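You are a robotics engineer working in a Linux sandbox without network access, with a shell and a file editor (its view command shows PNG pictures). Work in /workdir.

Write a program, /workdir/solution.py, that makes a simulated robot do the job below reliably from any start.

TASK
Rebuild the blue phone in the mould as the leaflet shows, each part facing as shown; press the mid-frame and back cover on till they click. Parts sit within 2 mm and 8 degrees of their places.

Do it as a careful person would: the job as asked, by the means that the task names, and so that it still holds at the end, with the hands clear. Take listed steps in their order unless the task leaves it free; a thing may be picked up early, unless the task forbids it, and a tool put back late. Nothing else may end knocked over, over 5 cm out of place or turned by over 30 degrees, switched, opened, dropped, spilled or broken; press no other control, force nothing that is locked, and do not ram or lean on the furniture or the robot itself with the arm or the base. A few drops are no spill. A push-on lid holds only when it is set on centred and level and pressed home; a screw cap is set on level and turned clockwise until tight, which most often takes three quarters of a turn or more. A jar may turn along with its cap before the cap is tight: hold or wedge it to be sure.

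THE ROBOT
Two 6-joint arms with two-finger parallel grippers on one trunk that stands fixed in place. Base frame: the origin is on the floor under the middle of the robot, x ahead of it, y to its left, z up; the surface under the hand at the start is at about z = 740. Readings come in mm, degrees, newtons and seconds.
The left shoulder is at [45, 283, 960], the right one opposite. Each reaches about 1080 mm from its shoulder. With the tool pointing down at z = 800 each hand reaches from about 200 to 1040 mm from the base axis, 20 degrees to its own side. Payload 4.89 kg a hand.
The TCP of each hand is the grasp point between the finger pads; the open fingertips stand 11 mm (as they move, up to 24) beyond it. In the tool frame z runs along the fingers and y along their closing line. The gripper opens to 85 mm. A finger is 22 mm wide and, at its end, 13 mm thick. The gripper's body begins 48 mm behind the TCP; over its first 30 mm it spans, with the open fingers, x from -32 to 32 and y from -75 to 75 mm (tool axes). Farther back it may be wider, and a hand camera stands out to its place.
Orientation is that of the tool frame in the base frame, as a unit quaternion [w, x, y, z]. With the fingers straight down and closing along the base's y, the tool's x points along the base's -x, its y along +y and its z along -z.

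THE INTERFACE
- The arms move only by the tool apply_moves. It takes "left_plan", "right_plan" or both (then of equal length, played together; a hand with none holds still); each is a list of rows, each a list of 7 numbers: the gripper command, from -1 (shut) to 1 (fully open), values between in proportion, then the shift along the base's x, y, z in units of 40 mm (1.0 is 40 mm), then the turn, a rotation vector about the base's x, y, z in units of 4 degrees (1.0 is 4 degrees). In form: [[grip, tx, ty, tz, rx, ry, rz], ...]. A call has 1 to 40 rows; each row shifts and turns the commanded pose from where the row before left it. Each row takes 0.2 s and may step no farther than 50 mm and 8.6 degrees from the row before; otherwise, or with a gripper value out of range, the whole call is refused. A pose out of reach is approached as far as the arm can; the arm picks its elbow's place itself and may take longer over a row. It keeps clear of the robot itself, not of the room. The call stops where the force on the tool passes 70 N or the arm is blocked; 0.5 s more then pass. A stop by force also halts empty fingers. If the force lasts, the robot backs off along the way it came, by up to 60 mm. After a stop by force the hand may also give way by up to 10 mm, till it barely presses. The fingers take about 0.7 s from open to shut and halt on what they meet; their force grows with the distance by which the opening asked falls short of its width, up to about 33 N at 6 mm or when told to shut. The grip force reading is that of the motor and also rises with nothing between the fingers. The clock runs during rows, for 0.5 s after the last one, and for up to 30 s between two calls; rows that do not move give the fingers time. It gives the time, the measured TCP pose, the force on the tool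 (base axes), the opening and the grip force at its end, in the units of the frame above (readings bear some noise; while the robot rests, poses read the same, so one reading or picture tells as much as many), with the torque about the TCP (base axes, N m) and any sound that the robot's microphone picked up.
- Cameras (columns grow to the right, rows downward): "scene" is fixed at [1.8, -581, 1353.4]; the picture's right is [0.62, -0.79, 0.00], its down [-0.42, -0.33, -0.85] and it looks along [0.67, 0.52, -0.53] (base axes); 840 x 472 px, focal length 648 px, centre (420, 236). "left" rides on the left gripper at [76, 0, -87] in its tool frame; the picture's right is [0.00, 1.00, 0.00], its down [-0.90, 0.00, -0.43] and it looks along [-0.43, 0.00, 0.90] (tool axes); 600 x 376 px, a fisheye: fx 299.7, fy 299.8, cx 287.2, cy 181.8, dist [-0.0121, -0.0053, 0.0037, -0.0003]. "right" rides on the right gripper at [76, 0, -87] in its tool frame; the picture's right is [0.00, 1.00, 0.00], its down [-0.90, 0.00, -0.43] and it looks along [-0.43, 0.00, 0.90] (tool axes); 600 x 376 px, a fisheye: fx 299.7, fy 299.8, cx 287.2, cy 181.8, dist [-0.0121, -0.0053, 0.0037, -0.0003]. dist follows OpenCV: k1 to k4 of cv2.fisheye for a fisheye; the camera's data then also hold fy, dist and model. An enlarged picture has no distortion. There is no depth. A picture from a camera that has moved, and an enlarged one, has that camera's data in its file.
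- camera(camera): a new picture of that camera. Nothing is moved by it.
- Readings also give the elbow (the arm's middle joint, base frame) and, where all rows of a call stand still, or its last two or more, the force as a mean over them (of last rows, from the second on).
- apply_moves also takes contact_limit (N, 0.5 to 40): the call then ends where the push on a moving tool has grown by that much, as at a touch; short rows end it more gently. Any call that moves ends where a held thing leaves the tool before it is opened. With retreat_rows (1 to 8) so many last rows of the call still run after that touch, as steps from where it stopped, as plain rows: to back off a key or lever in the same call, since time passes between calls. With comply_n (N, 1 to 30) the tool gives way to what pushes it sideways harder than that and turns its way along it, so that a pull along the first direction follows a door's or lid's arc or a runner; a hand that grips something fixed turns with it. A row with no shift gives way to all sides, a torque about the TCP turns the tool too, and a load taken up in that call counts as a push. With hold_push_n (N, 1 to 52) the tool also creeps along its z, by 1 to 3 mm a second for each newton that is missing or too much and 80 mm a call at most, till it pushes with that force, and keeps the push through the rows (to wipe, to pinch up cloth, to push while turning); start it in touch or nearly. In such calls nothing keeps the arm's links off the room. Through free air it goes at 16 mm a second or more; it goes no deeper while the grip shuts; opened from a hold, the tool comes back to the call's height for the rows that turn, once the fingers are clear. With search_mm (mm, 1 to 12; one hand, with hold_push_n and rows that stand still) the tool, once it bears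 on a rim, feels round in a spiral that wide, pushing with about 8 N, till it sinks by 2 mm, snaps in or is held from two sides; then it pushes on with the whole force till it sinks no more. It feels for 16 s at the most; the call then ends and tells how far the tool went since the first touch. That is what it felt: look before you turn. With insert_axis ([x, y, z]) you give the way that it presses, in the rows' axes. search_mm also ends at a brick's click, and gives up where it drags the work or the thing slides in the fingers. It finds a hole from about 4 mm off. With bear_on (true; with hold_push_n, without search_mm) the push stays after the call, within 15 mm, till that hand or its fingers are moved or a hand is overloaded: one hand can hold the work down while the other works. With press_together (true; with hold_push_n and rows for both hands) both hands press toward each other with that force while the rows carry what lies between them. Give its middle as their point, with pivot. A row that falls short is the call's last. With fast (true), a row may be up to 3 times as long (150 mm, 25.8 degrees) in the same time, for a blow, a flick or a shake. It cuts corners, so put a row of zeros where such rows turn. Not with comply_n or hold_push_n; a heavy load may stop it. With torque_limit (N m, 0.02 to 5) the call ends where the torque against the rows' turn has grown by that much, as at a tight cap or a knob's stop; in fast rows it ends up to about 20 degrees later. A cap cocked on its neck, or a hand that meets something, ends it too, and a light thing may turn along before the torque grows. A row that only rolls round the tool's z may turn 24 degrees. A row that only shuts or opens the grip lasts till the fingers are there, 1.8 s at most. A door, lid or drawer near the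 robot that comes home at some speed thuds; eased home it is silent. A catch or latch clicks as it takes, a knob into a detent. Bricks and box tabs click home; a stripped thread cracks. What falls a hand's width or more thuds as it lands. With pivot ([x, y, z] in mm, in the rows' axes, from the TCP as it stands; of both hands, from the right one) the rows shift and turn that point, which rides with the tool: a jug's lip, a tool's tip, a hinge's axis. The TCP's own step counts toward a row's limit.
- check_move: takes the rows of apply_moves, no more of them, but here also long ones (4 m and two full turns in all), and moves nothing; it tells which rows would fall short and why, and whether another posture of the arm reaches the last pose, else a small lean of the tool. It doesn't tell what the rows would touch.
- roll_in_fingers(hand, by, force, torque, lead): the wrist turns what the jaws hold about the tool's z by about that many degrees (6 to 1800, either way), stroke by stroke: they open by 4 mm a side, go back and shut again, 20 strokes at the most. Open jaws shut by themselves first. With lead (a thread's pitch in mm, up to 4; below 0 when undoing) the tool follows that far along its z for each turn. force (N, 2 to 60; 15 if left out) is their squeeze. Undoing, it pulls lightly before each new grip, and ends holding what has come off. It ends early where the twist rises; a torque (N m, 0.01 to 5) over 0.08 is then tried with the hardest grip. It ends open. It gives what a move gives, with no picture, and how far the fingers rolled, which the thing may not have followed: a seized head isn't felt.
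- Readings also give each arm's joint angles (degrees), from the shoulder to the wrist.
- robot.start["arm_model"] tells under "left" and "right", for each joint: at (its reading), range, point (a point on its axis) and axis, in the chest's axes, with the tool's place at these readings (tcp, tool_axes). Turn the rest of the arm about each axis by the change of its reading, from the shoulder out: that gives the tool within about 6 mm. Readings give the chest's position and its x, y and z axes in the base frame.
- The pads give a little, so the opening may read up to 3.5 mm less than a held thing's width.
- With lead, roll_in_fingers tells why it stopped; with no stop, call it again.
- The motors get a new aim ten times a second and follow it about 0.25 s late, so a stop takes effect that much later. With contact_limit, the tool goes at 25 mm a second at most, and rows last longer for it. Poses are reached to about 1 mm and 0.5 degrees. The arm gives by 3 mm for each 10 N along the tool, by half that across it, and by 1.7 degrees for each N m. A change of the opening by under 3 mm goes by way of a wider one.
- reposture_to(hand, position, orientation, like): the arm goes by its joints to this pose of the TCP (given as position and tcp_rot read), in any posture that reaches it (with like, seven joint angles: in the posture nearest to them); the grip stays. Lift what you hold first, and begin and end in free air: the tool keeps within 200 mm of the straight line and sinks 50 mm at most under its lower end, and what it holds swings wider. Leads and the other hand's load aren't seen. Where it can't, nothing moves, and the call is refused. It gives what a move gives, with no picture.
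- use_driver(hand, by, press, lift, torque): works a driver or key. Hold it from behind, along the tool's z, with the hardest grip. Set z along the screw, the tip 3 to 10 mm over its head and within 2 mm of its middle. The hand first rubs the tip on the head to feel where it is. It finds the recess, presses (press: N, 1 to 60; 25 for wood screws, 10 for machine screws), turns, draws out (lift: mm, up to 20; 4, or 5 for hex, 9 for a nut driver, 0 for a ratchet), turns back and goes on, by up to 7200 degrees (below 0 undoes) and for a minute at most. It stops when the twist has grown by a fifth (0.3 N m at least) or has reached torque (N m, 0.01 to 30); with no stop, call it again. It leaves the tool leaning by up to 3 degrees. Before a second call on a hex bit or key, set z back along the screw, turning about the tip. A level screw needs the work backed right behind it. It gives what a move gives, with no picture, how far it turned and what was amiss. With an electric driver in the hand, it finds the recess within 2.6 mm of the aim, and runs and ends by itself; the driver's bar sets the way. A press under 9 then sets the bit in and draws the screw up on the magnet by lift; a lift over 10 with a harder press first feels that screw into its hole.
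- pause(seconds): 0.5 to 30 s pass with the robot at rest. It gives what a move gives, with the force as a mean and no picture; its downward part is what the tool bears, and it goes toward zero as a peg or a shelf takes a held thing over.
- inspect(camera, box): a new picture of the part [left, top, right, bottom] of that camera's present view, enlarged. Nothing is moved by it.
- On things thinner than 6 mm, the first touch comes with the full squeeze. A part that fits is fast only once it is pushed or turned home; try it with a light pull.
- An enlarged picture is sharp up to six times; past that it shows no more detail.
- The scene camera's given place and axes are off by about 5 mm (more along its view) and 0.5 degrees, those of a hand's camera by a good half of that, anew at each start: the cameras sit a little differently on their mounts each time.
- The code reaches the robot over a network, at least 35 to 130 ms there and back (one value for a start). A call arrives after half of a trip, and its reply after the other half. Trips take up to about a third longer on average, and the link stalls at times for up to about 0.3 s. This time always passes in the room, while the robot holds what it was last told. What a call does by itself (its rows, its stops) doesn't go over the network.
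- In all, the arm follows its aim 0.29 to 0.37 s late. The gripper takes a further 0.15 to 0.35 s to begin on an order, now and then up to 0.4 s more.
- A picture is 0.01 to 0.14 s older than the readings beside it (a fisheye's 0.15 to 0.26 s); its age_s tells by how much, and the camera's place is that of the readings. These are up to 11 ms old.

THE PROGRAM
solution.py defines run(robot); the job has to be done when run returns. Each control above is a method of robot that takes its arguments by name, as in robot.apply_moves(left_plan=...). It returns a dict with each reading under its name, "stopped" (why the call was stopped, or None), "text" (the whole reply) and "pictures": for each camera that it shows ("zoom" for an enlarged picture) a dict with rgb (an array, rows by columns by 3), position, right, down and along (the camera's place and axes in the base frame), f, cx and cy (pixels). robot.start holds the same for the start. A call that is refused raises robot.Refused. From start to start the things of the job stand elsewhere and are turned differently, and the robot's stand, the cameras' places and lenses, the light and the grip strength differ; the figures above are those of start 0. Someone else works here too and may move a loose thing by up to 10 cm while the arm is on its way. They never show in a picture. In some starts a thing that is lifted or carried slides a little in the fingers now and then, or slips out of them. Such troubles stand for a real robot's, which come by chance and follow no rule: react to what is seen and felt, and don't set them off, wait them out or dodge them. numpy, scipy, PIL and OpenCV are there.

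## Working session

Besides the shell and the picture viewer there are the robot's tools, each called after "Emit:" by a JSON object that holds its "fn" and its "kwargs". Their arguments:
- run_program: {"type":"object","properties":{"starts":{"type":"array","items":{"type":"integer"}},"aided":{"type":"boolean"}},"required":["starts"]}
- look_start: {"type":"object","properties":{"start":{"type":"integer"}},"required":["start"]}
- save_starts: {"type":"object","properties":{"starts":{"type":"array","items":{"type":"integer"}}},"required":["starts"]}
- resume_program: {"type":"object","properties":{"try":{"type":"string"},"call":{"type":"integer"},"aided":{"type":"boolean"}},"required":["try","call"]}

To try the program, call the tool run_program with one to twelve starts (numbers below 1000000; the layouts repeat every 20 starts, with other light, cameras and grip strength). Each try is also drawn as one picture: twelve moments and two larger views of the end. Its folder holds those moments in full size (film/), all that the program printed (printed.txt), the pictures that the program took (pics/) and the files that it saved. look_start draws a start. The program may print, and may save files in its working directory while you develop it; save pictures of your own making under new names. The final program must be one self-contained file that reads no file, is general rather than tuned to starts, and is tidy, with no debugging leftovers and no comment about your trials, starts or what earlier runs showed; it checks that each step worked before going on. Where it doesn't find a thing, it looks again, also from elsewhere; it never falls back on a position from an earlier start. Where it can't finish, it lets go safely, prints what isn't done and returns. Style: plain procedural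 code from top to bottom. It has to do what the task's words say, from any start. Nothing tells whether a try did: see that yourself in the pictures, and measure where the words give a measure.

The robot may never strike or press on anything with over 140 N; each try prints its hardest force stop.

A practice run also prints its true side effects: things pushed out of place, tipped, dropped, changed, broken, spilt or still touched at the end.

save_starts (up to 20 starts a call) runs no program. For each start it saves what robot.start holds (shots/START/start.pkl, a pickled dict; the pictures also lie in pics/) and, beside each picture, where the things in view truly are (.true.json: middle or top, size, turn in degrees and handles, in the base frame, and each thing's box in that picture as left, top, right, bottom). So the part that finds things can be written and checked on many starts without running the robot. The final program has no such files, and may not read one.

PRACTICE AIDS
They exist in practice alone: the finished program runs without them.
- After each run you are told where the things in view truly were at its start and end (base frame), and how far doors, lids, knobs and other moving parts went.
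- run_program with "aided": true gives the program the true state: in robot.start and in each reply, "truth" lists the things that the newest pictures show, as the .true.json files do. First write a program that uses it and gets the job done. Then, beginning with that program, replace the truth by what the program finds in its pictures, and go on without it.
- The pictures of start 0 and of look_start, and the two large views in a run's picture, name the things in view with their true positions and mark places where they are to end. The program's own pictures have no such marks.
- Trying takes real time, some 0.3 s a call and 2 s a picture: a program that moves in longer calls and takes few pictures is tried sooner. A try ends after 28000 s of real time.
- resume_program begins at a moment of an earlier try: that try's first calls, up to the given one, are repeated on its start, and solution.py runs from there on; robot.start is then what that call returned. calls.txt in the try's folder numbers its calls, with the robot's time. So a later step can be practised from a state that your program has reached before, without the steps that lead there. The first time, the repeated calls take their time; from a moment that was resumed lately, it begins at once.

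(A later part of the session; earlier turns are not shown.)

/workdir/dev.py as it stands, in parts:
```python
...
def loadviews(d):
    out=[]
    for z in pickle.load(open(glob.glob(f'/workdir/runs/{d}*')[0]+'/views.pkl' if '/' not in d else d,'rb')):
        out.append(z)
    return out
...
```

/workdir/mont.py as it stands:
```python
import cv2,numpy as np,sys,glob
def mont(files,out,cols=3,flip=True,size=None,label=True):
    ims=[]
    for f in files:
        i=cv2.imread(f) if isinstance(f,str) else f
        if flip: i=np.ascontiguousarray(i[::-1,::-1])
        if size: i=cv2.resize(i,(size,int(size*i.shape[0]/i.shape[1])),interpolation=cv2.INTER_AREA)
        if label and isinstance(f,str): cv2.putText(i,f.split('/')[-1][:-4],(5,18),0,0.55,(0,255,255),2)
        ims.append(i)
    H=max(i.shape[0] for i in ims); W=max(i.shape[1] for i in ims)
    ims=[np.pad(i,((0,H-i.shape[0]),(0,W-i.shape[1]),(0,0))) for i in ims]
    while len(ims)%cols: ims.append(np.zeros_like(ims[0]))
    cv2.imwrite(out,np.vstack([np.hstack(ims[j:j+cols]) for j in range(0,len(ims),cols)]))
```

```bash
cd /workdir && cat src/e_plan.py tail_log.py exp_lib.py exp3.py
```

```text
# ---------------------------------------------------------------- planning
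# Heights are mapped in the mould's axes. A grasp is the pose of the point between the fingertips.

MAP_CORNER, MAP_SHAPE, CELLS = np.array([-560, -340]), (1400, 2240), 2
GAP = 2.5


def is_small(name):
    return BODIES[name].radius < 15


def paint(heights, piece, place):
    corners = carry(place, [(*corner, z) for corner in piece.outline for z in (piece.bottom, piece.top)])
    cells = np.clip(np.rint((corners[:, :2] - MAP_CORNER) * CELLS), 0, np.array(MAP_SHAPE[::-1]) - 1).astype(np.int32)
    low, high = cells.min(0), cells.max(0) + 1
    inside = cv2.fillConvexPoly(np.zeros((high - low)[::-1], np.uint8), cv2.convexHull(cells - low), 1) > 0
    top = np.full(inside.shape, corners[:, 2].max())
    if abs(place[2, 2]) > 0.5:
        origin = carry(place, (0, 0, piece.top if place[2, 2] > 0 else piece.bottom))
        spots = np.dstack(np.meshgrid(*map(np.arange, low, high))) / CELLS + MAP_CORNER
        top = np.minimum(top, origin[2] - (spots - origin[:2]) @ place[:2, 2] / place[2, 2])
    window = heights[low[1]:high[1], low[0]:high[0]]
    window[inside] = np.maximum(window, top)[inside]


def height_map(parts):
    heights = np.full(MAP_SHAPE, TABLE, np.float32)
    heights[:(BENCH_EDGE - MAP_CORNER[1]) * CELLS] = -100
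    for piece in [prism(rectangle(*fixture[:4]), TABLE, fixture[4]) for fixture in FIXTURES] + BODIES['mould'].prisms:
        paint(heights, piece, np.eye(4))
    for name, place in parts.items():
        for piece in BODIES[name].prisms:
            paint(heights, piece, inv(world.mould) @ place)
    return heights


def others(name):
    return {other: place for other, place in world.parts.items() if other != name}


def widened(heights, margin):
    return cv2.dilate(heights, np.ones((int(2 * margin * CELLS) + 1,) * 2, np.uint8))


def clearance(heights, points):
    """How high points in the base frame are above the map."""
    local = carry(inv(world.mould), points)
    cells = np.clip(np.rint((local[..., :2] - MAP_CORNER) * CELLS), 0, np.array(MAP_SHAPE[::-1]) - 1).astype(int)
    return local[..., 2] - heights[cells[..., 1], cells[..., 0]]


def hand_points(width):
    """Points under the fingers, as they go between this width and GAP more a side, and under the rest of the hand."""
    outward = np.linspace(0, GAP + 13, 9)
    fingers = [(x, side * (width / 2 + y), -max(0, y - GAP - 7) / 4)
               for x in np.linspace(-11, 11, 11) for y in outward for side in (-1, 1)]
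    links = [(x, side * (width / 2 + 32), -42) for x in (-20, 20) for side in (-1, 1)]
    body = [(x, y, -59) for x in (-32, 0, 32) for y in (-75, -40, 0, 40, 75)]
    camera = [(x, y, -80) for x in (60, 105) for y in (-28, 28)]
    return np.array(fingers + links + body + camera)


def leaflet_overlap(points, part):
    """How far points reach to where the leaflet may lean; it can't stand before the part."""
    local = carry(inv(world.mould), points)
    foot = max(LEAFLET_FOOT, carry(inv(world.mould), part)[1] + 10)
    return max(0, (local[:, 1] - foot - 0.7 * (local[:, 2] - TABLE)).max())


def tool_at(grasp, width):
    return grasp @ pose((0, 0, -tip_length(width)))


def hull_points(name):
    """Points along the edges of the shape that the fingers meet."""
    body = BODIES[name]
    outline = body.prisms[0].outline if name == 'motor' else rectangle(0, 0, *body.size[:2], 0.3)
    return solid([prism(outline, 0, min(body.size[2], max(4.0, body.prisms[0].top)))], 1).points


def grasps(name, heights, frames):
    """Grasps with the hand along each frame's axes, slid along the pads and as deep as there is room."""
    points = carry(world.parts[name], hull_points(name))
    tight, roomy = widened(heights, 1), widened(heights, 2.5)
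    found = []
    for frame in frames:
        local = carry(inv(frame), points)
        longest = abs(local[:, 0]).max() + 7
        for slide in np.linspace(-longest, longest, 2 * int(longest / (1.5 if is_small(name) else 3)) + 1):
            under, near = (local[abs(local[:, 0] - slide) < half] for half in (10, 12.5))
            if len(under) < 6 or np.ptp(near[:, 1]) > 76:
                continue
            width = np.ptp(near[:, 1])
            sides = [under[abs(under[:, 1] - end) < 0.6] for end in (under[:, 1].min(), under[:, 1].max())]
            deepest = frame @ pose((slide, near[:, 1].min() + width / 2, under[:, 2].max()))
            shape, rises = carry(deepest, hand_points(width)), np.arange(0, 10, 0.5)
            swept = shape - rises[:, None, None] * deepest[:3, 2]
            free = clearance(tight, swept).min(1) > -0.4
            if not free[-1]:
                continue
            step = len(free) - np.argmin(np.r_[free[::-1], False])
            bite = under[:, 2].max() - rises[step] - max(side[:, 2].min() for side in sides)
            if bite > 0.9:
                found.append(SimpleNamespace(
                    pose=deepest @ pose((0, 0, -rises[step])), width=width, slide=slide, rise=rises[step], bite=bite,
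                    length=np.ptp(under[:, 0]), cramp=np.clip(-0.4 - clearance(roomy, swept[step]).min(), 0, 2),
                    leaflet=leaflet_overlap(swept[step], frame[:3, 3])))
    return found


def square_frames(name, place):
    """Frames for a hand that comes along the part's own z and closes along one of its sides."""
    centre = place @ pose((0, 0, BODIES[name].size[2] / 2))
    return [centre @ pose(turn=(0, 0, yaw)) @ DOWN for yaw in range(0, 360, 15 if name == 'motor' else 90)]



import pickle,time
np.set_printoptions(suppress=True,precision=2,linewidth=200)
VIEWS=[]; TRUTH={}
NAMES={'screen frame':'pocketed screen frame','logic board':'blue logic board','jack':'headphone jack module','earpiece':'silver earpiece module','camera':'square rear camera','speaker':'black and white loudspeaker','port board':'green port board','motor':'round vibration motor','battery':'yellow-banded battery','mid-frame':'small mid-frame','back cover':'blue back cover'}
def note(r):
    t=r.get('truth') or []
    if isinstance(t,dict): t=t.get('things',[])
    for x in t: TRUTH[x['name']]=x
class Spy:
    def __init__(s,r): s.r=r; s.start=r.start; s.n=0; note(r.start)
    def __getattr__(s,k):
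        def f(**a):
            r=getattr(s.r,k)(**a); note(r); s.n+=1; return r
        return f
_look=look
def look(hand,point,radius):
    v=_look(hand,point,radius); v.n=len(VIEWS)
    VIEWS.append(dict(png=cv2.imencode('.png',v.rgb.astype(np.uint8))[1],f=v.f,centre=v.centre,camera=v.camera,aim=hand.aim,mount=hand.mount,opening=hand.opening,side=hand.side,call=world.robot.n,fits=[],truth=dict(TRUTH)))
    return v
def keep(view,name,P): VIEWS[view.n]['fits'].append((name,P))
def dump(): pickle.dump(VIEWS,open('views.pkl','wb'))
def tr(name):
    t=TRUTH.get(NAMES[name]); return t and (t['centre'],t['yaw'],t['tilt'])
SEAT={'logic board':(0,27.6,2.5),'camera':(18.8,49.8,2.5),'earpiece':(0,51.3,2.5),'jack':(-20.3,49.3,2.5),'motor':(19.8,-50.8,2.5),'port board':(2.5,-47.7,2.5),'speaker':(-17.3,-47.7,2.5),'battery':(0,-12.6,2.5),'mid-frame':(0,0,5),'back cover':(0,0,8)}
def up(P,dz): return pose((0,0,dz))@P
def at(P,z):
    P=P.copy(); P[2,3]=z; return P
def calib(h,M):
    data=[]
    for dy in (-135,-45,45,135):
        c=M[:3,3]; move(h,viewpoint(h,c,easy_yaw(h,c)+dy,250,13),rest=2); v=look(h,c,100)
        r=recognise([v],'mould',c,25,10); M=r.pose; keep(v,'mould',M); data.append((h.aim,inv(v.camera)@M)); print('mould',r.support,r.colour,six_of(M))
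    m0=h.mount
    def res(x):
        return np.r_[np.ravel([six_of(inv(upright(x[6:9],x[9])@DOWN)@a@m0@pose_of(x[:6])@s)*[1,1,1,4,4,4] for a,s in data]),x[:3]*.05]
    x=least_squares(res,np.r_[np.zeros(6),M[:3,3],yaw_of(M)]); print(x.x,x.fun[:-3].reshape(-1,6))
    x=x.x; h.mount=m0@pose_of(x[:6]); M=pose(x[6:9],(0,0,x[9])); h.asked=12
    move(h,upright(carry(M,(0,-25,6.9+24.6+12)),yaw_of(M)+90))
    for i in range(3):
        print(touch(h,20 if i==0 else 6),world.reply['text'][:150].replace('\n',' ')); world.reply=world.robot.pause(seconds=.5)
        v=look(h,M[:3,3],80); r=fit([v],'mould',M,spread(3,.3),4); keep(v,'mould',r.pose)
        print('pad in tool',carry(inv(h.aim)@r.pose,(0,-25,6.9)),tip_length(h.opening),h.aim[:3,3],world.reply['left_wrist_force'],r.support)
        d=carry(inv(h.aim)@r.pose,(0,-25,6.9))[2]-tip_length(h.opening)
        move(h,up(h.aim,3))
    h.mount=pose((0,0,-d))@h.mount; move(h,up(h.aim,60))
    return up(M,d)
def locate(h,name):
    c=np.array(tr(name)[0]); b=BODIES[name]; V=[]; h.asked=85
    for dy,sl in ((-50,12),(50,24)):
        P=viewpoint(h,c,easy_yaw(h,c)+dy,185+b.radius,sl); move(h,P,rest=2); V.append(look(h,c,b.radius*1.1+18))
    r=recognise(V,name,c,15,45); keep(V[1],name,r.pose)
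    print(name,'found',carry(r.pose,b.middle),yaw_of(r.pose),tilt_of(r.pose),'truth',tr(name),round(r.support,2),round(r.colour,2))
    return r.pose
def inhand(h,name,H,sp):
    P=h.aim@H; b=BODIES[name]; v=look(h,carry(P,b.middle),b.radius+6); r=fit([v],name,P,sp,2); r=fit([v],name,r.pose,sp,.7); keep(v,name,r.pose)
    H=inv(h.aim)@r.pose; g=six_of(DOWN@pose((0,0,-tip_length(h.opening)))@H)
    print('  inhand',v.n,g[:3],'tilt',round(tilt_of(DOWN@H),1),'yaw',round(yaw_of(DOWN@H),1),'s',round(r.support,2),'open',h.opening,world.reply['left_finger_force'],'sd',np.sqrt(np.diag(r.doubt)))
    return H
def pick(h,name,axis,off=0,sq=3,prot=0):
    P=locate(h,name); b=BODIES[name]
    if b.radius<15: P=pose(P[:3,3],(0,0,yaw_of(P)))
    w=b.size[axis]; best=None
    for half in (0,180):
        G=P@pose(turn=(0,0,(90 if axis==0 else 0)))@pose((off,0,prot+tip_length(w)))@pose(turn=(0,0,half))@DOWN
        end=wrist_turn(h,MOULD@inv(P)@G); c=max(abs(wrist_turn(h,G)),abs(end))
        if best is None or c<best[0]: best=c,G
    G=best[1]; h.asked=w+6
    move(h,at(G,h.aim[2,3]),G@pose((0,0,-12)),rest=2)
    v=look(h,carry(P,b.middle),b.radius+8); r=fit([v],name,P,spread(1,.5),2); keep(v,name,r.pose); d=r.pose[:3,3]-P[:3,3]; print('  pre',v.n,d,h.opening)
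    G=pose(d)@G; P=pose(d)@P; move(h,G@pose((0,0,-6)))
    t=touch(h,6+(2 if prot==0 and b.radius<15 else 0)); print('  touch',t,(inv(G)@h.aim)[:3,3])
    set_opening(h,w-sq); print('  closed',h.opening,world.reply['left_finger_force'],world.reply['left_wrist_force'])
    H=inv(h.aim)@P; H[1,3]=0; H=inhand(h,name,H,spread(1.5,3))
    move(h,up(h.aim,30),stride=15); H=inhand(h,name,H,spread(1.5,3)); return H
def place(h,name,H,base,B,seat,hover,placed):
    T=B@pose(seat); move(h,at(h.aim,815),at(T@inv(H),815),up(T,hover+4)@inv(H),up(T,hover)@inv(H),rest=2)
    H=inhand(h,name,H,spread(1,2))
    for i in range(5):
        v=look(h,T[:3,3],60 if base=='mould' else 45); r=fit([v],base,B,spread(1,.15),2,[(BODIES[name],h.aim@H)]+[(BODIES[n],B@p) for n,p in placed]); keep(v,base,r.pose)
        B=r.pose; T=B@pose(seat); e=six_of(inv(T)@h.aim@H); print('  err',v.n,e,round(r.support,2))
        if abs(e[:2]).max()<.25 and abs(e[5])<.4: break
        goal=up(T,hover)@inv(H); move(h,up(goal,5),goal,stride=3,rest=2)
    t=touch(h,hover+3); v=look(h,T[:3,3],60 if base=='mould' else 45); r=fit([v],base,B,spread(1,.15),2,[(BODIES[name],h.aim@H)]+[(BODIES[n],B@p) for n,p in placed]); keep(v,base,r.pose)
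    B=r.pose; T=B@pose(seat); H=inhand(h,name,H,spread(1,2)); print('  down',t,six_of(inv(T)@h.aim@H),world.reply['text'][:0])
    set_opening(h,h.opening+5); move(h,up(h.aim,25),stride=10); h.asked=85; c=T[:3,3]; move(h,viewpoint(h,c,yaw_of(h.aim),175+BODIES[name].radius,15),rest=2)
    v=look(h,c,BODIES[name].radius+25); rb=fit([v],base,B,spread(1,.15),2,[(BODIES[name],T)]+[(BODIES[n],B@p) for n,p in placed]); r=fit([v],name,rb.pose@pose(seat),spread(1.5,4),2,[(BODIES[base],rb.pose)]); keep(v,name,r.pose); keep(v,base,rb.pose)
    print('  result',v.n,six_of(inv(rb.pose@pose(seat))@r.pose),round(r.support,2),tr(name),'call',world.robot.n)
    return r.pose

def boot(robot):
    world.robot=Spy(robot); r=dict(robot.pause(seconds=.5)); r['pictures']={s:world.robot.camera(camera=s)['pictures'][s] for s in ('left','right')}; world.reply=r
def pick2(h,name,axis=None):
    P=locate(h,name); b=BODIES[name]
    if is_small(name): P=pose(P[:3,3],(0,0,yaw_of(P))); P[2,3]-=clearance(height_map({}),P[:3,3])
    world.parts[name]=P
    gs=grasps(name,height_map(others(name)),square_frames(name,P))
    def cost(g):
        end=wrist_turn(h,MOULD@inv(P)@g.pose); c=max(abs(wrist_turn(h,g.pose)),abs(end))
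        return g.rise*2+abs(g.slide)*.1+g.cramp+g.leaflet*.1+c/100+(c>165)*100+(100*(abs((inv(P)@g.pose)[axis,1])<.7) if axis is not None else 0)
    g=min(gs,key=cost); print('  grasp',{k:round(float(v),1) for k,v in vars(g).items() if k!='pose'})
    w=g.width; G=tool_at(g.pose,w); h.asked=w+2*GAP
    move(h,at(G,h.aim[2,3]),G@pose((0,0,-12)),rest=2)
    v=look(h,carry(P,b.middle),b.radius+8); r=fit([v],name,P,spread([1,1,.3],.5),2); keep(v,name,r.pose); d=r.pose[:3,3]-P[:3,3]; print('  pre',v.n,d,h.opening)
    G=pose(d*.6)@G; move(h,G@pose((0,0,-5)))
    t=touch(h,5+(2.5 if is_small(name) and g.rise==0 else 0)); print('  touch',t,(inv(G)@h.aim)[:3,3])
    set_opening(h,w-3); print('  closed',h.opening,world.reply['left_finger_force'],world.reply['left_wrist_force'])
    H=inv(h.aim)@P; H=inhand(h,name,H,spread(1.5,3))
    move(h,up(h.aim,30),stride=15); H=inhand(h,name,H,spread(1.5,3)); return H
def press(h,P,spots):
    h.asked=0
    for s in spots:
        G=upright(carry(P,(*s,9+24.6+6)),yaw_of(h.aim)); move(h,at(G,h.aim[2,3]),G); t=touch(h,16); z=h.aim[2,3]-24.6-P[2,3]
        for f in (10,20,30,40):
            play(h,[[0]*6]*6,hold_push_n=f); tx=world.reply['text']; print('press',s,round(z,1),f,round(world.reply['left_position'][2]-24.6-P[2,3],1),world.reply['left_wrist_force'],[l for l in tx.split('\n') if not l.startswith(('left_','right_','chest','clock'))],[k for k in world.reply if not k.startswith(('left_','right_','chest'))] if f==10 else '')
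            if 'click' in tx: break
        h.aim=reading('left'); move(h,up(h.aim,20))
def run(robot):
    global MOULD
    boot(robot); h=new_hand('left'); h.mount=pose_of(np.array([82.153,-0.693,-90.572,-19.9455,-19.8736,88.2199]))
    world.mould=MOULD=M=pose((590.3,0,749),(0,0,-90)); F=M@pose((0,0,7))
    world.parts={'screen frame':F}; placed=[]
    for n in ('logic board','jack','speaker','port board'): world.parts[n]=F@pose(SEAT[n]); placed.append((n,pose(SEAT[n])))
    try:
        for name,axis in (('camera',None),('earpiece',None),('motor',None),('battery',None)):
            H=pick2(h,name,axis); place(h,name,H,'screen frame',F,SEAT[name],5,placed); placed.append((name,pose(SEAT[name]))); world.parts[name]=F@pose(SEAT[name])
        H=pick2(h,'mid-frame',0); P=place(h,'mid-frame',H,'screen frame',F,(0,0,2.5),7,placed); world.parts['mid-frame']=P; print('mid rel',six_of(inv(F)@P))
        press(h,F,[(0,0),(0,45),(0,-45)]); P=locate(h,'mid-frame'); print('mid rel',six_of(inv(F)@P))
        H=pick2(h,'back cover',0); Q=place(h,'back cover',H,'mid-frame',P,(0,0,0),9,[]); print('cover rel',six_of(inv(F)@Q))
        press(h,F@pose((0,0,3)),[(0,0),(0,45),(0,-45)]); P=locate(h,'back cover'); print('cover rel',six_of(inv(F)@P))
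    finally: dump()
```

```bash
cd /workdir && cat dev.py data.py cal.py; cat runs/012_start0/printed.txt
```

```text
import glob,sys,time,pickle
for f in sorted(glob.glob('/workdir/src/[a-z]_*.py')): exec(compile(open(f).read(),f,'exec'))
from data import load,NAMES
from mont import mont
np.set_printoptions(suppress=True,precision=2,linewidth=200)
KEY=dict(frame='screen frame',board='logic board',jack='jack',ear='earpiece',cam='camera',spk='speaker',port='port board',motor='motor',batt='battery',mid='mid-frame',cover='back cover',mould='mould')
def mkview(z,HE=np.eye(4)):
    C=np.eye(4); C[:3,:3]=Rotation.from_matrix(np.c_[z['right'],z['down'],z['along']]).as_matrix(); C[:3,3]=z['position']
    rgb=z['rgb'].astype(np.float32)
    return SimpleNamespace(rgb=rgb,smooth=cv2.GaussianBlur(rgb,(0,0),.8),f=z['f'],centre=np.array([z['cx'],z['cy']])-.5,camera=C@HE,fingers=[])
def overlay(view,items,crop=None,size=300,blockers=()):
    im=view.rgb[...,::-1].astype(np.uint8).copy(); k=2; im=cv2.resize(im,None,fx=k,fy=k,interpolation=cv2.INTER_CUBIC); c=None
    for name,P in items:
        seen=inv(view.camera)@P; b=BODIES[name]
        e=visible_edges(b,seen,[(o,inv(view.camera)@p) for o,p in [*blockers,*view.fingers]])
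        uv=(pixels(view,carry(seen,e[0]))+.5)*k-.5
        for u in uv: cv2.circle(im,tuple(np.int32(np.clip(u,-1e4,1e4)*16)),24,(0,255,0) if c is None else (255,0,255),-1,cv2.LINE_AA,4)
        if c is None: m=carry(seen,b.middle); c=pixels(view,m)*k; r=int(view.f*k*(crop or b.radius*1.3+3)/m[2])
    if c is not None and crop!=0:
        im=cv2.getRectSubPix(im,(2*r,2*r),(float(c[0]),float(c[1])))
    return cv2.resize(im,(size,size*im.shape[0]//im.shape[1]),interpolation=cv2.INTER_AREA)
def label(im,s):
    for i,l in enumerate(s.split('\n')): cv2.putText(im,l,(3,14+15*i),0,.45,(0,0,0),3); cv2.putText(im,l,(3,14+15*i),0,.45,(0,255,255),1)
    return im
def loadviews(d):
    out=[]
    for z in pickle.load(open(glob.glob(f'/workdir/runs/{d}*')[0]+'/views.pkl' if '/' not in d else d,'rb')):
        out.append(z)
    return out
def V(z):
    rgb=cv2.imdecode(z['png'],1).astype(np.float32)
    h=SimpleNamespace(aim=z['aim'],opening=z['opening'])
    return SimpleNamespace(rgb=rgb,smooth=cv2.GaussianBlur(rgb,(0,0),.8),f=z['f'],centre=z['centre'],camera=z['camera'],fingers=finger_bodies(h))
def show(d,idx,cols=4,size=400,crop=0,out='v/a.png',dots=True):
    L=loadviews(d); ims=[]
    for i in idx:
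        z=L[i]; im=overlay(V(z),z['fits'] if dots else [],crop=crop,size=size); ims.append(label(np.ascontiguousarray(im[::-1,::-1]),str(i)))
    mont(ims,out,cols,flip=False)
import pickle,glob,cv2,numpy as np
def load(k):
    f=sorted(glob.glob(f'runs/0[01]*_start{k}/log.pkl')); f=[x for x in f if x[5:8] in DATA_RUNS][-1]
    L,TR,m=pickle.load(open(f,'rb'))
    for z in L: z['rgb']=cv2.imdecode(z['rgb'],1)
    return L,TR,m
DATA_RUNS=("009",)
NAMES=dict(frame='pocketed screen frame',board='blue logic board',jack='headphone jack module',ear='silver earpiece module',cam='square rear camera',spk='black and white loudspeaker',port='green port board',motor='round vibration motor',batt='yellow-banded battery',mid='small mid-frame',cover='blue back cover')
from dev import *
import os
def calib(st):
    f=f'v/cal{st}.pkl'; L,TR,m=load(st)
    if os.path.exists(f): return (L,TR,*pickle.load(open(f,'rb')))
    data=[]
    for z in L:
        if z['tag']=='mould':
            v=mkview(z); r=recognise([v],'mould',m-[0,0,7],25,10); data.append((z['hand']=='right',v.camera,inv(v.camera)@r.pose)); print(st,z['hand'],round(r.support,2),round(r.colour,2),six_of(r.pose))
    def res(x):
        M=pose((x[12],x[13],749),(0,0,x[14]))
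        return np.r_[np.ravel([six_of(inv(M)@c@pose_of(x[6*k:6*k+6])@s)*[1,1,1,4,4,4] for k,c,s in data]),x[:12]*np.tile([.1,.1,.1,2,2,2],2),(x[14]+90)*10]
    x=least_squares(res,np.r_[np.zeros(12),m[:2],-90]).x; print(x)
    out=({'left':pose_of(x[:6]),'right':pose_of(x[6:12])},pose((x[12],x[13],749),(0,0,x[14]))); pickle.dump(out,open(f,'wb'))
    return (L,TR,*out)
if __name__=='__main__':
    s=2.4; xs=np.arange(-340,340,1/s); ys=np.arange(200,-200,-1/s); X,Y=np.meshgrid(xs,ys); ims=[]
    for st in (1,2,3,8,13,19):
        L,TR,HE,M=calib(st); P=carry(M,np.dstack([X,Y,0*X+2])); out=np.zeros((*X.shape,3),np.uint8); best=np.full(X.shape,300.)
        for z in L:
            if z['tag']!='tile': continue
            v=mkview(z,HE[z['hand']]); uv=pixels(v,carry(inv(v.camera),P)); e=abs(uv-299.5).max(2); k=e<best; best[k]=e[k]; out[k]=sample(v.rgb,uv)[k]
        ims.append(out)
    im=np.median(ims,0).astype(np.uint8)[...,::-1].copy(); cv2.imwrite('v/median.png',im)
    import eng; cv2.imwrite('v/a.png',eng.grid(im,(-340,340,-200,200),s,20))
camera found [ 682.38 -150.73  746.67] 133.35753740887552 0.9828749074565032 truth ([682.0, -152.0, 746.0], 133.0, 0) 0.84 0.43
  grasp {'width': 11.8, 'slide': -9.7, 'rise': 0.0, 'bite': 4.0, 'length': 5.9, 'cramp': 0.0, 'leaflet': 0.0}
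  pre 2 [-0.37 -1.56  0.4 ] 17.3
  touch True [-0.05  0.02  0.19]
  closed 12.1 13.9 [0.1, -0.7, -0.3]
  inhand 3 [-7.46 -0.31 -1.28] tilt 2.8 yaw -179.9 s 0.71 open 12.1 13.9 sd [0.19 0.05 0.31 0.57 0.34 0.38]
  inhand 4 [-7.01 -0.28 -2.14] tilt 2.4 yaw 179.7 s 0.68 open 12.1 14.1 sd [0.21 0.05 0.33 0.58 0.35 0.37]
  inhand 5 [-8.49 -0.39  0.07] tilt 2.4 yaw 178.7 s 0.73 open 12.1 13.8 sd [0.19 0.06 0.29 0.61 0.33 0.45]
  err 6 [ 1.43  1.31  5.98  1.07 -0.65 -0.99] 0.74
  err 7 [-0.18 -0.48  5.46  0.11  0.07  0.03] 0.79
  err 8 [ 0.31  0.55  5.38 -0.07 -0.03 -0.05] 0.79
  err 9 [ 0.12 -0.95  5.41 -0.11 -0.04 -0.14] 0.75
  err 10 [ 0.11 -0.5   5.35  0.05  0.08 -0.11] 0.78
  inhand 12 [-8.65 -0.39  0.28] tilt 2.2 yaw 178.7 s 0.72 open 12.1 14.6 sd [0.2  0.06 0.3  0.66 0.33 0.5 ]
  down True [ 0.57  1.72  6.25  0.01 -0.3   0.18] 
  result 13 [ 0.2  -0.43  1.86 -0.32 -2.13  0.29] 0.86 ([639.0, -18.0, 762.0], -90.0, 0) call 33
earpiece found [591.09  69.33 743.16] -87.53142002011303 2.114060548196334 truth ([591.0, 70.0, 742.0], 92.0, 0) 0.91 0.93
  grasp {'width': 8.6, 'slide': -4.8, 'rise': 0.0, 'bite': 4.0, 'length': 11.9, 'cramp': 2.0, 'leaflet': 0.0}
  pre 16 [ 0.24  0.83 -0.36] 13.5
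  touch True [ 0.05 -0.08 -0.38]
  closed 9.1 23.6 [0.9, 0.3, -0.4]
  inhand 17 [-0.93 -0.25 -4.06] tilt 2.8 yaw -0.2 s 0.9 open 9.1 23.6 sd [0.23 0.05 0.34 0.65 0.37 0.23]
  inhand 18 [-1.61 -0.28 -3.35] tilt 1.2 yaw -0.2 s 0.89 open 9.1 23.6 sd [0.23 0.04 0.32 0.61 0.35 0.25]
  inhand 19 [-1.58 -0.32 -3.23] tilt 2.6 yaw 0.0 s 0.86 open 9.1 23.6 sd [0.23 0.05 0.34 0.66 0.37 0.24]
  err 20 [-0.29  0.04  4.01 -0.81 -1.6   0.3 ] 0.69
  err 21 [-0.13  0.35  5.7   0.11 -0.05 -0.16] 0.72
  err 22 [ 1.09  0.16  4.94  0.1  -0.03 -0.15] 0.71
  err 23 [-0.55 -0.07  5.08 -0.1   0.16  0.26] 0.68
  err 24 [ 0.17  0.53  4.85  0.08 -0.02 -0.16] 0.69
  inhand 26 [-1.44 -0.33 -3.4 ] tilt 2.9 yaw -0.1 s 0.9 open 8.7 23.2 sd [0.21 0.05 0.32 0.67 0.35 0.25]
  down True [ 0.23 -0.75  2.42  0.03 -0.23 -0.27] 
  result 27 [-1.83  0.12  0.44 -0.16 10.44  0.75] 0.9 ([641.0, 1.0, 762.0], 90.0, 10) call 64
motor found [518.43  55.77 742.39] 34.18536408958615 4.539502249361482 truth ([519.0, 56.0, 742.0], 88.0, 0) 0.79 0.91
  grasp {'width': 9.5, 'slide': -6.7, 'rise': 0.0, 'bite': 3.5, 'length': 8.0, 'cramp': 2.0, 'leaflet': 0.0}
  pre 30 [0.07 0.43 0.59] 14.3
  touch True [0.07 0.03 0.8 ]
  closed 10.0 20.1 [0.4, -0.3, 0.1]
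  inhand 31 [-6.17 -0.29 -0.01] tilt 1.5 yaw -59.5 s 0.7 open 10.0 20.1 sd [0.14 0.25 0.42 0.57 0.6  1.38]
  inhand 32 [-5.89 -0.25 -0.37] tilt 1.7 yaw -60.0 s 0.74 open 10.0 20.8 sd [0.12 0.2  0.34 0.55 0.61 1.31]
  inhand 33 [-6.21 -0.27  0.07] tilt 1.3 yaw -59.6 s 0.78 open 10.0 19.9 sd [0.11 0.18 0.31 0.52 0.61 1.17]
  err 34 [ 0.45  0.64  5.21 -0.56 -0.01  0.67] 0.79
  err 35 [-0.53  0.08  4.77  0.01  0.12 -0.17] 0.76
  err 36 [-0.58  0.04  5.05  0.    0.13 -0.18] 0.76
  err 37 [ 1.03 -0.19  4.93 -0.08 -0.21  0.31] 0.79
  err 38 [-0.78 -0.09  4.95  0.05 -0.03 -0.13] 0.76
  inhand 40 [-6.18 -0.29  0.02] tilt 1.7 yaw -59.6 s 0.81 open 10.0 19.8 sd [0.11 0.19 0.31 0.53 0.61 1.18]
  down True [ 0.16  0.69  3.41 -0.06 -0.44 -0.16] 
  result 41 [-0.29  0.23  0.65  2.4  -1.68 -0.19] 0.87 ([540.0, -19.0, 761.0], -46.0, 0) call 95
battery found [611.2  -63.09 748.38] -116.03122319548172 7.779863467026868 truth ([611.0, -62.0, 749.0], -117.0, 8) 0.9 0.88
  grasp {'width': 49.5, 'slide': 0.0, 'rise': 1.0, 'bite': 3.2, 'length': 18.0, 'cramp': 0.0, 'leaflet': 0.0}
  pre 44 [-1.16 -0.02  0.66] 54.3
  touch False [ 0.27  0.15 -0.06]
  closed 50.1 15.5 [1.0, -0.2, 0.3]
  inhand 45 [ 0.06 -0.48 -1.53] tilt 0.4 yaw 0.2 s 0.85 open 50.1 15.5 sd [0.06 0.02 0.07 0.12 0.09 0.06]
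  inhand 46 [ 0.06 -0.46 -1.51] tilt 0.3 yaw 0.2 s 0.86 open 50.1 15.8 sd [0.06 0.01 0.07 0.11 0.09 0.06]
  inhand 47 [ 0.05 -0.46 -1.47] tilt 0.4 yaw 0.2 s 0.78 open 50.1 15.6 sd [0.07 0.02 0.08 0.12 0.09 0.06]
  err 48 [-0.5   0.89  5.64 -0.06  0.18 -0.03] 0.84
  err 49 [-0.41  0.18  4.75  0.05  0.09 -0.1 ] 0.83
  err 50 [ 0.07  0.57  5.22  0.06  0.15 -0.11] 0.83
  err 51 [-0.09 -0.99  4.99  0.07  0.23 -0.09] 0.84
  err 52 [ 0.09  0.79  5.54 -0.21  0.08  0.41] 0.87
  inhand 54 [ 0.03 -0.46 -1.46] tilt 0.4 yaw 0.2 s 0.85 open 50.1 16.1 sd [0.06 0.02 0.08 0.12 0.09 0.06]
  down True [-0.03 -0.72  3.33 -0.15  0.1   0.03] 
  result 55 [ 0.31 -0.44  0.51 -0.98 -1.48 -0.32] 0.84 ([577.0, 1.0, 761.0], -90.0, 0) call 126
mid-frame found [579.66 271.97 748.62] -156.14124285799528 8.983495103364387 truth ([579.0, 273.0, 749.0], -157.0, 9) 0.89 0.92
  grasp {'width': 56.0, 'slide': 0.0, 'rise': 0.0, 'bite': 5.9, 'length': 18.9, 'cramp': 0.0, 'leaflet': 0.0}
  pre 58 [-0.06 -0.33  0.39] 60.9
  touch False [ 0.12  0.33 -0.03]
  closed 55.7 12.7 [0.0, -0.4, -0.8]
  inhand 59 [-0.28 -0.34  1.05] tilt 0.4 yaw -90.3 s 0.79 open 55.7 12.7 sd [0.03 0.08 0.11 0.1  0.23 0.05]
  inhand 60 [-0.33 -0.36  1.07] tilt 0.3 yaw -90.3 s 0.82 open 55.7 12.7 sd [0.03 0.07 0.11 0.1  0.22 0.05]
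  inhand 61 [-0.35 -0.36  1.15] tilt 0.3 yaw -90.3 s 0.83 open 55.7 13.0 sd [0.03 0.07 0.1  0.1  0.23 0.06]
  err 62 [-0.22  0.06  7.18  0.02  0.1  -0.03] 0.0
  inhand 64 [-0.35 -0.38  1.15] tilt 0.3 yaw -90.3 s 0.84 open 55.7 12.8 sd [0.03 0.06 0.1  0.1  0.22 0.06]
  down True [-0.2   0.04  3.01 -0.04 -0.11 -0.02] 
  result 65 [-0.7   1.16  2.97  0.37  0.71  0.13] 0.92 ([591.0, 1.0, 763.0], -90.0, 1) call 148
mid rel [-0.25  1.05  5.48  0.37  0.71  0.04]
press (0, 0) 10.5 10 8.7 [-2.9, 1.7, 10.9] ["left joints allow a turn about the tool's z of: [200.0, -140.0]", 'heard: snap'] ['stopped', 'text', 'clock', "left joints allow a turn about the tool's z of", 'heard', 'truth', 'pictures']
press (0, 0) 10.5 20 8.5 [-5.1, 3.2, 20.4] ["left joints allow a turn about the tool's z of: [200.0, -140.0]"] 
press (0, 0) 10.5 30 8.4 [-7.3, 5.1, 29.3] ["left joints allow a turn about the tool's z of: [200.0, -140.0]"] 
press (0, 0) 10.5 40 8.3 [-9.7, 5.4, 38.2] ["left joints allow a turn about the tool's z of: [200.0, -140.0]"] 
press (0, 45) 9.5 10 9.0 [-2.6, 0.9, 10.9] ["left joints allow a turn about the tool's z of: [200.0, -150.0]"] ['stopped', 'text', 'clock', "left joints allow a turn about the tool's z of", 'truth', 'pictures']
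press (0, 45) 9.5 20 9.3 [-3.2, 2.2, 19.8] ["left joints allow a turn about the tool's z of: [200.0, -150.0]"] 
press (0, 45) 9.5 30 9.1 [-5.5, 2.5, 30.4] ["left joints allow a turn about the tool's z of: [200.0, -150.0]"] 
press (0, 45) 9.5 40 9.0 [-4.4, 5.8, 40.0] ["left joints allow a turn about the tool's z of: [200.0, -150.0]"] 
press (0, -45) 10.1 10 8.7 [-2.5, 1.6, 9.5] ["left joints allow a turn about the tool's z of: [200.0, -140.0]"] ['stopped', 'text', 'clock', "left joints allow a turn about the tool's z of", 'truth', 'pictures']
press (0, -45) 10.1 20 8.5 [-3.4, 0.4, 18.9] ["left joints allow a turn about the tool's z of: [200.0, -140.0]"] 
press (0, -45) 10.1 30 8.2 [-8.3, 5.1, 30.0] ["left joints allow a turn about the tool's z of: [200.0, -140.0]", 'heard: snap'] 
press (0, -45) 10.1 40 7.9 [-8.4, 4.4, 39.5] ["left joints allow a turn about the tool's z of: [200.0, -140.0]"] 
mid-frame found [590.04  -0.47 762.5 ] -90.0117622617822 1.0994917255467194 truth ([590.0, 0.0, 763.0], -90.0, 1) 0.78 0.94
mid rel [ 0.41 -0.24  3.54  0.31  1.05 -0.01]
back cover found [696.57  84.07 752.14] -157.78230971460718 6.807262427036578 truth ([698.0, 85.0, 750.0], -158.0, 7) 0.84 0.67
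  grasp {'width': 58.4, 'slide': 0.0, 'rise': 0.0, 'bite': 8.4, 'length': 20.0, 'cramp': 0.0, 'leaflet': 0.0}
  pre 70 [ 0.09  0.86 -0.84] 63.4
  touch False [-0.    0.12  0.2 ]
  closed 59.5 18.8 [-0.1, 0.0, 1.4]
  inhand 71 [ 0.32 -0.45 -0.43] tilt 2.4 yaw -90.4 s 0.58 open 59.5 18.8 sd [0.04 0.09 0.14 0.12 0.19 0.07]
  inhand 72 [-0.13 -0.32 -0.6 ] tilt 1.9 yaw -90.6 s 0.69 open 59.5 18.3 sd [0.03 0.07 0.1  0.1  0.19 0.05]
  inhand 73 [ 0.46 -0.32 -0.83] tilt 2.1 yaw -90.5 s 0.68 open 59.5 18.6 sd [0.03 0.07 0.1  0.09 0.19 0.05]
  err 74 [-0.31  0.72  8.67 -0.27  0.35 -0.02] 0.0
  err 75 [-0.2   0.    8.77  0.03 -0.02  0.03] 0.0
  inhand 77 [ 0.47 -0.31 -0.83] tilt 2.1 yaw -90.5 s 0.66 open 59.5 18.9 sd [0.03 0.07 0.11 0.1  0.19 0.05]
  down True [-0.27  0.27  1.16  0.02 -0.03  0.02] 
  result 78 [-0.78 -0.5   4.17 -1.5  -0.69  0.25] 0.91 ([589.0, 0.0, 765.0], -90.0, 1) call 197
cover rel [-0.29 -0.76  7.73 -1.18  0.36  0.25]
press (0, 0) 9.2 10 8.3 [-0.4, -0.7, 11.2] ["left joints allow a turn about the tool's z of: [200.0, -140.0]", 'heard: snap'] ['stopped', 'text', 'clock', "left joints allow a turn about the tool's z of", 'heard', 'truth', 'pictures']
press (0, 0) 9.2 20 8.2 [-0.5, 1.7, 19.1] ["left joints allow a turn about the tool's z of: [200.0, -140.0]"] 
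press (0, 0) 9.2 30 5.2 [-3.5, 4.2, 30.0] ["left joints allow a turn about the tool's z of: [200.0, -140.0]"] 
press (0, 0) 9.2 40 5.1 [-4.8, 5.4, 40.4] ["left joints allow a turn about the tool's z of: [200.0, -140.0]"] 
press (0, 45) 8.9 10 8.0 [-1.4, -1.2, 10.5] ["left joints allow a turn about the tool's z of: [200.0, -150.0]"] ['stopped', 'text', 'clock', "left joints allow a turn about the tool's z of", 'truth', 'pictures']
press (0, 45) 8.9 20 7.7 [-2.5, 0.7, 20.8] ["left joints allow a turn about the tool's z of: [200.0, -150.0]"] 
press (0, 45) 8.9 30 7.6 [-6.2, 2.8, 31.5] ["left joints allow a turn about the tool's z of: [200.0, -150.0]"] 
press (0, 45) 8.9 40 7.5 [-8.3, 3.7, 40.8] ["left joints allow a turn about the tool's z of: [200.0, -150.0]"] 
press (0, -45) 6.5 10 6.0 [-2.0, 0.7, 8.7] ["left joints allow a turn about the tool's z of: [200.0, -140.0]"] ['stopped', 'text', 'clock', "left joints allow a turn about the tool's z of", 'truth', 'pictures']
press (0, -45) 6.5 20 5.7 [-4.9, 3.2, 21.7] ["left joints allow a turn about the tool's z of: [200.0, -140.0]"] 
press (0, -45) 6.5 30 5.6 [-7.9, 5.0, 30.2] ["left joints allow a turn about the tool's z of: [200.0, -140.0]"] 
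press (0, -45) 6.5 40 5.5 [-7.8, 4.0, 39.8] ["left joints allow a turn about the tool's z of: [200.0, -140.0]"] 
back cover found [589.6   -1.25 765.77] -89.46938361007473 2.0221353872645125 truth ([590.0, 0.0, 764.0], -90.0, 1) 0.83 0.68
cover rel [ 1.1  -0.66  5.53  0.55  1.94  0.54]
```

```bash
cd /workdir && cat > q.py <<'E'
from dev import *
L=loadviews('012_')
last={}
for i,z in enumerate(L):
    for n,t in z['truth'].items():
        k=(tuple(t['centre']),t.get('yaw'),t.get('tilt'))
        if last.get(n)!=k: print(i,z['call'],n,k); last[n]=k
print(L[-1]['truth']['headphone jack module'])
E
python q.py; ls runs/012_start0 runs/012_start0/film; sed -n 1,5p runs/012_start0/calls.txt; cat shots/0/pics/*scene*.true.json | head -80
```

```text
0 4 pocketed screen frame ((590.0, 0.0, 759.0), -90.0, 0)
0 4 blue logic board ((620.0, 0.0, 762.0), -89.0, 6)
0 4 headphone jack module ((641.0, 19.0, 763.0), -47.0, 0)
0 4 silver earpiece module ((591.0, 70.0, 742.0), 92.0, 0)
0 4 square rear camera ((682.0, -152.0, 746.0), 133.0, 0)
0 4 black and white loudspeaker ((542.0, 17.0, 761.0), 90.0, 0)
0 4 green port board ((542.0, -3.0, 761.0), -90.0, 0)
0 4 round vibration motor ((519.0, 56.0, 742.0), 88.0, 0)
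0 4 yellow-banded battery ((611.0, -62.0, 749.0), -117.0, 8)
0 4 small mid-frame ((579.0, 273.0, 749.0), -157.0, 9)
0 4 blue back cover ((698.0, 85.0, 750.0), -158.0, 7)
0 4 leaflet ((886.0, -17.0, 873.0), -94.0, 0)
0 4 label ((471.0, -440.0, 815.0), -90.0, 0)
0 4 mailer left wall top ((445.0, -600.0, 741.0), None, None)
0 4 mailer left outer wall ((445.0, -632.0, 741.0), None, None)
0 4 mailer left inner wall ((445.0, -568.0, 741.0), None, None)
0 4 label feeder ((511.0, -440.0, 777.0), -90.0, 0)
3 12 square rear camera ((682.0, -152.0, 747.0), 133.0, 1)
4 14 square rear camera ((683.0, -151.0, 776.0), 133.0, 1)
5 16 square rear camera ((641.0, -22.0, 769.0), -90.0, 2)
6 17 blue logic board ((619.0, 0.0, 762.0), -89.0, 6)
7 19 square rear camera ((639.0, -20.0, 769.0), -89.0, 2)
8 21 blue logic board ((619.0, 0.0, 763.0), -89.0, 2)
8 21 square rear camera ((640.0, -21.0, 769.0), -89.0, 2)
9 23 blue logic board ((620.0, 0.0, 762.0), -89.0, 6)
9 23 headphone jack module ((642.0, 20.0, 763.0), -47.0, 0)
9 23 square rear camera ((639.0, -20.0, 768.0), -89.0, 2)
10 25 square rear camera ((640.0, -20.0, 768.0), -89.0, 2)
11 28 blue logic board ((620.0, 0.0, 763.0), -89.0, 2)
11 28 square rear camera ((642.0, -20.0, 769.0), -88.0, 2)
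13 33 blue logic board ((619.0, 0.0, 762.0), -90.0, 6)
13 33 headphone jack module ((641.0, 20.0, 763.0), -47.0, 0)
13 33 square rear camera ((639.0, -18.0, 762.0), -90.0, 0)
13 33 green port board ((542.0, -2.0, 761.0), -90.0, 0)
17 43 silver earpiece module ((590.0, 70.0, 742.0), 92.0, 1)
18 45 silver earpiece module ((590.0, 70.0, 772.0), 92.0, 1)
19 47 silver earpiece module ((641.0, 3.0, 768.0), 90.0, 1)
21 50 silver earpiece module ((641.0, 3.0, 770.0), 90.0, 2)
22 52 silver earpiece module ((641.0, 1.0, 769.0), 90.0, 2)
23 54 silver earpiece module ((641.0, 3.0, 770.0), 90.0, 2)
24 56 silver earpiece module ((642.0, 2.0, 769.0), 90.0, 2)
25 59 blue logic board ((620.0, 0.0, 762.0), -90.0, 6)
25 59 headphone jack module ((641.0, 19.0, 763.0), -47.0, 0)
25 59 silver earpiece module ((641.0, 2.0, 767.0), 90.0, 2)
25 59 square rear camera ((640.0, -19.0, 761.0), -90.0, 0)
25 59 green port board ((542.0, -3.0, 761.0), -90.0, 0)
27 64 blue logic board ((617.0, 0.0, 761.0), -90.0, 0)
27 64 headphone jack module ((640.0, 19.0, 763.0), -47.0, 0)
27 64 silver earpiece module ((641.0, 1.0, 762.0), 90.0, 10)
27 64 square rear camera ((639.0, -19.0, 762.0), -90.0, 0)
28 66 mailer left back ear ((529.0, -640.0, 741.0), None, None)
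32 76 round vibration motor ((519.0, 56.0, 771.0), 88.0, 0)
33 78 round vibration motor ((539.0, -20.0, 766.0), -36.0, 1)
35 81 round vibration motor ((539.0, -19.0, 766.0), -37.0, 1)
37 85 round vibration motor ((538.0, -21.0, 766.0), -37.0, 1)
38 87 round vibration motor ((539.0, -19.0, 766.0), -37.0, 1)
39 90 square rear camera ((639.0, -19.0, 761.0), -90.0, 0)
39 90 round vibration motor ((539.0, -20.0, 764.0), -37.0, 1)
41 95 pocketed screen frame ((590.0, 1.0, 759.0), -90.0, 0)
41 95 blue logic board ((618.0, 1.0, 761.0), -90.0, 0)
41 95 headphone jack module ((641.0, 20.0, 763.0), -47.0, 0)
41 95 silver earpiece module ((642.0, 0.0, 761.0), 90.0, 0)
41 95 square rear camera ((640.0, -18.0, 762.0), -90.0, 0)
41 95 black and white loudspeaker ((543.0, 18.0, 761.0), 90.0, 0)
41 95 green port board ((543.0, -2.0, 761.0), -90.0, 0)
41 95 round vibration motor ((540.0, -19.0, 761.0), -46.0, 0)
45 105 yellow-banded battery ((610.0, -62.0, 749.0), -116.0, 8)
46 107 yellow-banded battery ((611.0, -62.0, 779.0), -116.0, 8)
47 109 yellow-banded battery ((578.0, 1.0, 766.0), -90.0, 0)
49 112 yellow-banded battery ((578.0, 1.0, 766.0), -90.0, 1)
50 114 yellow-banded battery ((578.0, 0.0, 766.0), -90.0, 1)
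51 116 yellow-banded battery ((577.0, 0.0, 765.0), -90.0, 1)
52 118 yellow-banded battery ((578.0, 0.0, 766.0), -90.0, 1)
53 121 square rear camera ((640.0, -18.0, 761.0), -90.0, 0)
53 121 black and white loudspeaker ((543.0, 18.0, 761.0), 90.0, 3)
53 121 yellow-banded battery ((577.0, 0.0, 764.0), -90.0, 1)
55 126 square rear camera ((640.0, -18.0, 762.0), -90.0, 0)
55 126 black and white loudspeaker ((542.0, 18.0, 761.0), 90.0, 0)
55 126 yellow-banded battery ((577.0, 1.0, 761.0), -90.0, 0)
59 136 small mid-frame ((580.0, 273.0, 750.0), -157.0, 9)
60 138 small mid-frame ((580.0, 273.0, 780.0), -157.0, 9)
61 140 small mid-frame ((590.0, 1.0, 768.0), -90.0, 0)
63 143 headphone jack module ((640.0, 20.0, 763.0), -47.0, 0)
63 143 small mid-frame ((591.0, 1.0, 764.0), -90.0, 0)
65 148 small mid-frame ((591.0, 1.0, 763.0), -90.0, 1)
66 171 blue logic board ((617.0, 1.0, 761.0), -90.0, 0)
66 171 headphone jack module ((638.0, 19.0, 763.0), -47.0, 0)
66 171 silver earpiece module ((641.0, 0.0, 761.0), 90.0, 0)
66 171 square rear camera ((639.0, -18.0, 762.0), -90.0, 0)
66 171 green port board ((542.0, -2.0, 761.0), -90.0, 0)
66 171 round vibration motor ((539.0, -19.0, 761.0), -46.0, 0)
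66 171 small mid-frame ((590.0, 0.0, 763.0), -90.0, 1)
71 183 blue back cover ((696.0, 85.0, 751.0), -159.0, 7)
72 185 blue back cover ((696.0, 85.0, 781.0), -159.0, 7)
73 187 blue back cover ((589.0, 0.0, 772.0), -90.0, 2)
74 188 blue back cover ((590.0, 0.0, 772.0), -90.0, 2)
75 190 blue back cover ((588.0, 0.0, 772.0), -90.0, 2)
76 192 pocketed screen frame ((590.0, 0.0, 759.0), -90.0, 0)
76 192 blue logic board ((617.0, 0.0, 761.0), -90.0, 0)
76 192 headphone jack module ((638.0, 19.0, 763.0), -47.0, 1)
76 192 yellow-banded battery ((577.0, 0.0, 761.0), -90.0, 0)
76 192 small mid-frame ((589.0, 0.0, 763.0), -90.0, 1)
76 192 blue back cover ((589.0, 0.0, 765.0), -90.0, 2)
78 197 headphone jack module ((638.0, 19.0, 763.0), -47.0, 0)
78 197 blue back cover ((589.0, 0.0, 765.0), -90.0, 1)
79 220 headphone jack module ((639.0, 18.0, 763.0), -48.0, 0)
79 220 silver earpiece module ((641.0, 0.0, 761.0), 91.0, 0)
79 220 square rear camera ((639.0, -19.0, 762.0), -90.0, 0)
79 220 black and white loudspeaker ((542.0, 17.0, 761.0), 90.0, 0)
79 220 green port board ((542.0, -3.0, 761.0), -90.0, 0)
79 220 round vibration motor ((539.0, -20.0, 761.0), -46.0, 0)
79 220 small mid-frame ((590.0, 0.0, 763.0), -90.0, 1)
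79 220 blue back cover ((590.0, 0.0, 764.0), -90.0, 1)
{'name': 'headphone jack module', 'centre': [639.0, 18.0, 763.0], 'size': [9.0, 13.0, 4.0], 'yaw': -48.0, 'tilt': 0, 'foot_top_z': [761.0, 766.0]}
runs/012_start0:
calls.txt
film
film.png
pics
printed.txt
solution.py
views.pkl

runs/012_start0/film:
00_315s.png
01_332s.png
02_374s.png
03_395s.png
04_416s.png
05_440s.png
06_490s.png
07_518s.png
08_546s.png
09_575s.png
10_640s.png
11_644s.png
1 2.3 s apply_moves
2 7.6 s apply_moves
3 7.8 s inspect
4 11.9 s apply_moves
5 12.0 s inspect
{"time_s": 0.0, "things": [{"name": "pocketed screen frame", "centre": [700.0, 294.0, 745.0], "size": [56.0, 118.0, 5.0], "yaw": 162.0, "tilt": 2, "foot_top_z": [740.0, 749.0], "box": [266, 189, 316, 221]}, {"name": "blue logic board", "centre": [532.0, -53.0, 748.0], "size": [50.0, 26.0, 4.0], "yaw": 0.0, "tilt": 32, "foot_top_z": [740.0, 757.0], "box": [346, 304, 380, 334]}, {"name": "headphone jack module", "centre": [468.0, -280.0, 742.0], "size": [9.0, 13.0, 4.0], "yaw": 58.0, "tilt": 0, "foot_top_z": [740.0, 744.0], "box": [459, 418, 472, 428]}, {"name": "silver earpiece module", "centre": [591.0, 70.0, 742.0], "size": [15.0, 9.0, 4.0], "yaw": 90.0, "tilt": 0, "foot_top_z": [740.0, 744.0], "box": [329, 270, 338, 277]}, {"name": "square rear camera", "centre": [682.0, -152.0, 746.0], "size": [12.0, 12.0, 5.0], "yaw": 133.0, "tilt": 0, "foot_top_z": [743.0, 748.0], "box": [474, 293, 482, 301]}, {"name": "black and white loudspeaker", "centre": [445.0, -71.0, 742.0], "size": [15.0, 16.0, 4.0], "yaw": 173.0, "tilt": 0, "foot_top_z": [740.0, 744.0], "box": [323, 353, 338, 365]}, {"name": "green port board", "centre": [437.0, 14.0, 742.0], "size": [21.0, 16.0, 4.0], "yaw": 116.0, "tilt": 0, "foot_top_z": [740.0, 744.0], "box": [276, 332,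 293, 342]}, {"name": "round vibration motor", "centre": [519.0, 56.0, 742.0], "size": [10.0, 10.0, 4.0], "yaw": 88.0, "tilt": 0, "foot_top_z": [740.0, 743.0]}, {"name": "yellow-banded battery", "centre": [611.0, -62.0, 749.0], "size": [44.0, 50.0, 4.0], "yaw": -117.0, "tilt": 8, "foot_top_z": [743.0, 756.0], "box": [383, 282, 424, 309]}, {"name": "small mid-frame", "centre": [579.0, 273.0, 749.0], "size": [56.0, 118.0, 6.0], "yaw": -157.0, "tilt": 9, "foot_top_z": [740.0, 758.0], "box": [210, 222, 284, 243]}, {"name": "blue back cover", "centre": [698.0, 85.0, 750.0], "size": [60.0, 122.0, 8.0], "yaw": -158.0, "tilt": 7, "foot_top_z": [740.0, 761.0], "box": [333, 221, 408, 257]}, {"name": "orange narrow plug", "centre": [527.0, 418.0, 743.0], "size": [12.0, 7.0, 38.0], "yaw": -90.0, "tilt": 90, "foot_top_z": [740.0, 747.0]}, {"name": "label", "centre": [471.0, -440.0, 815.0], "size": [60.0, 85.0, 0.0], "yaw": -90.0, "tilt": 0, "foot_top_z": [814.0, 816.0], "box": [551, 409, 641, 472]}, {"name": "label feeder", "centre": [511.0, -440.0, 777.0], "size": [120.0, 118.0, 75.0], "yaw": -90.0, "tilt": 0, "foot_top_z": [740.0, 815.0], "box": [536, 371, 687, 472]}, {"name": "orange wide plug", "centre": [527.0, 482.0, 744.0], "size": [16.0, 8.0, 43.0], "yaw": -90.0, "tilt": 90, "foot_top_z": [740.0, 748.0]}, {"name": "orange test lead", "centre": [421.0, 450.0, 742.0], "corners": [[352.0, 469.0, 742.0], [356.0, 426.0, 742.0], [510.0, 418.0, 743.0], [508.0, 482.0, 744.0]], "top_z": 744.0}]}
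```

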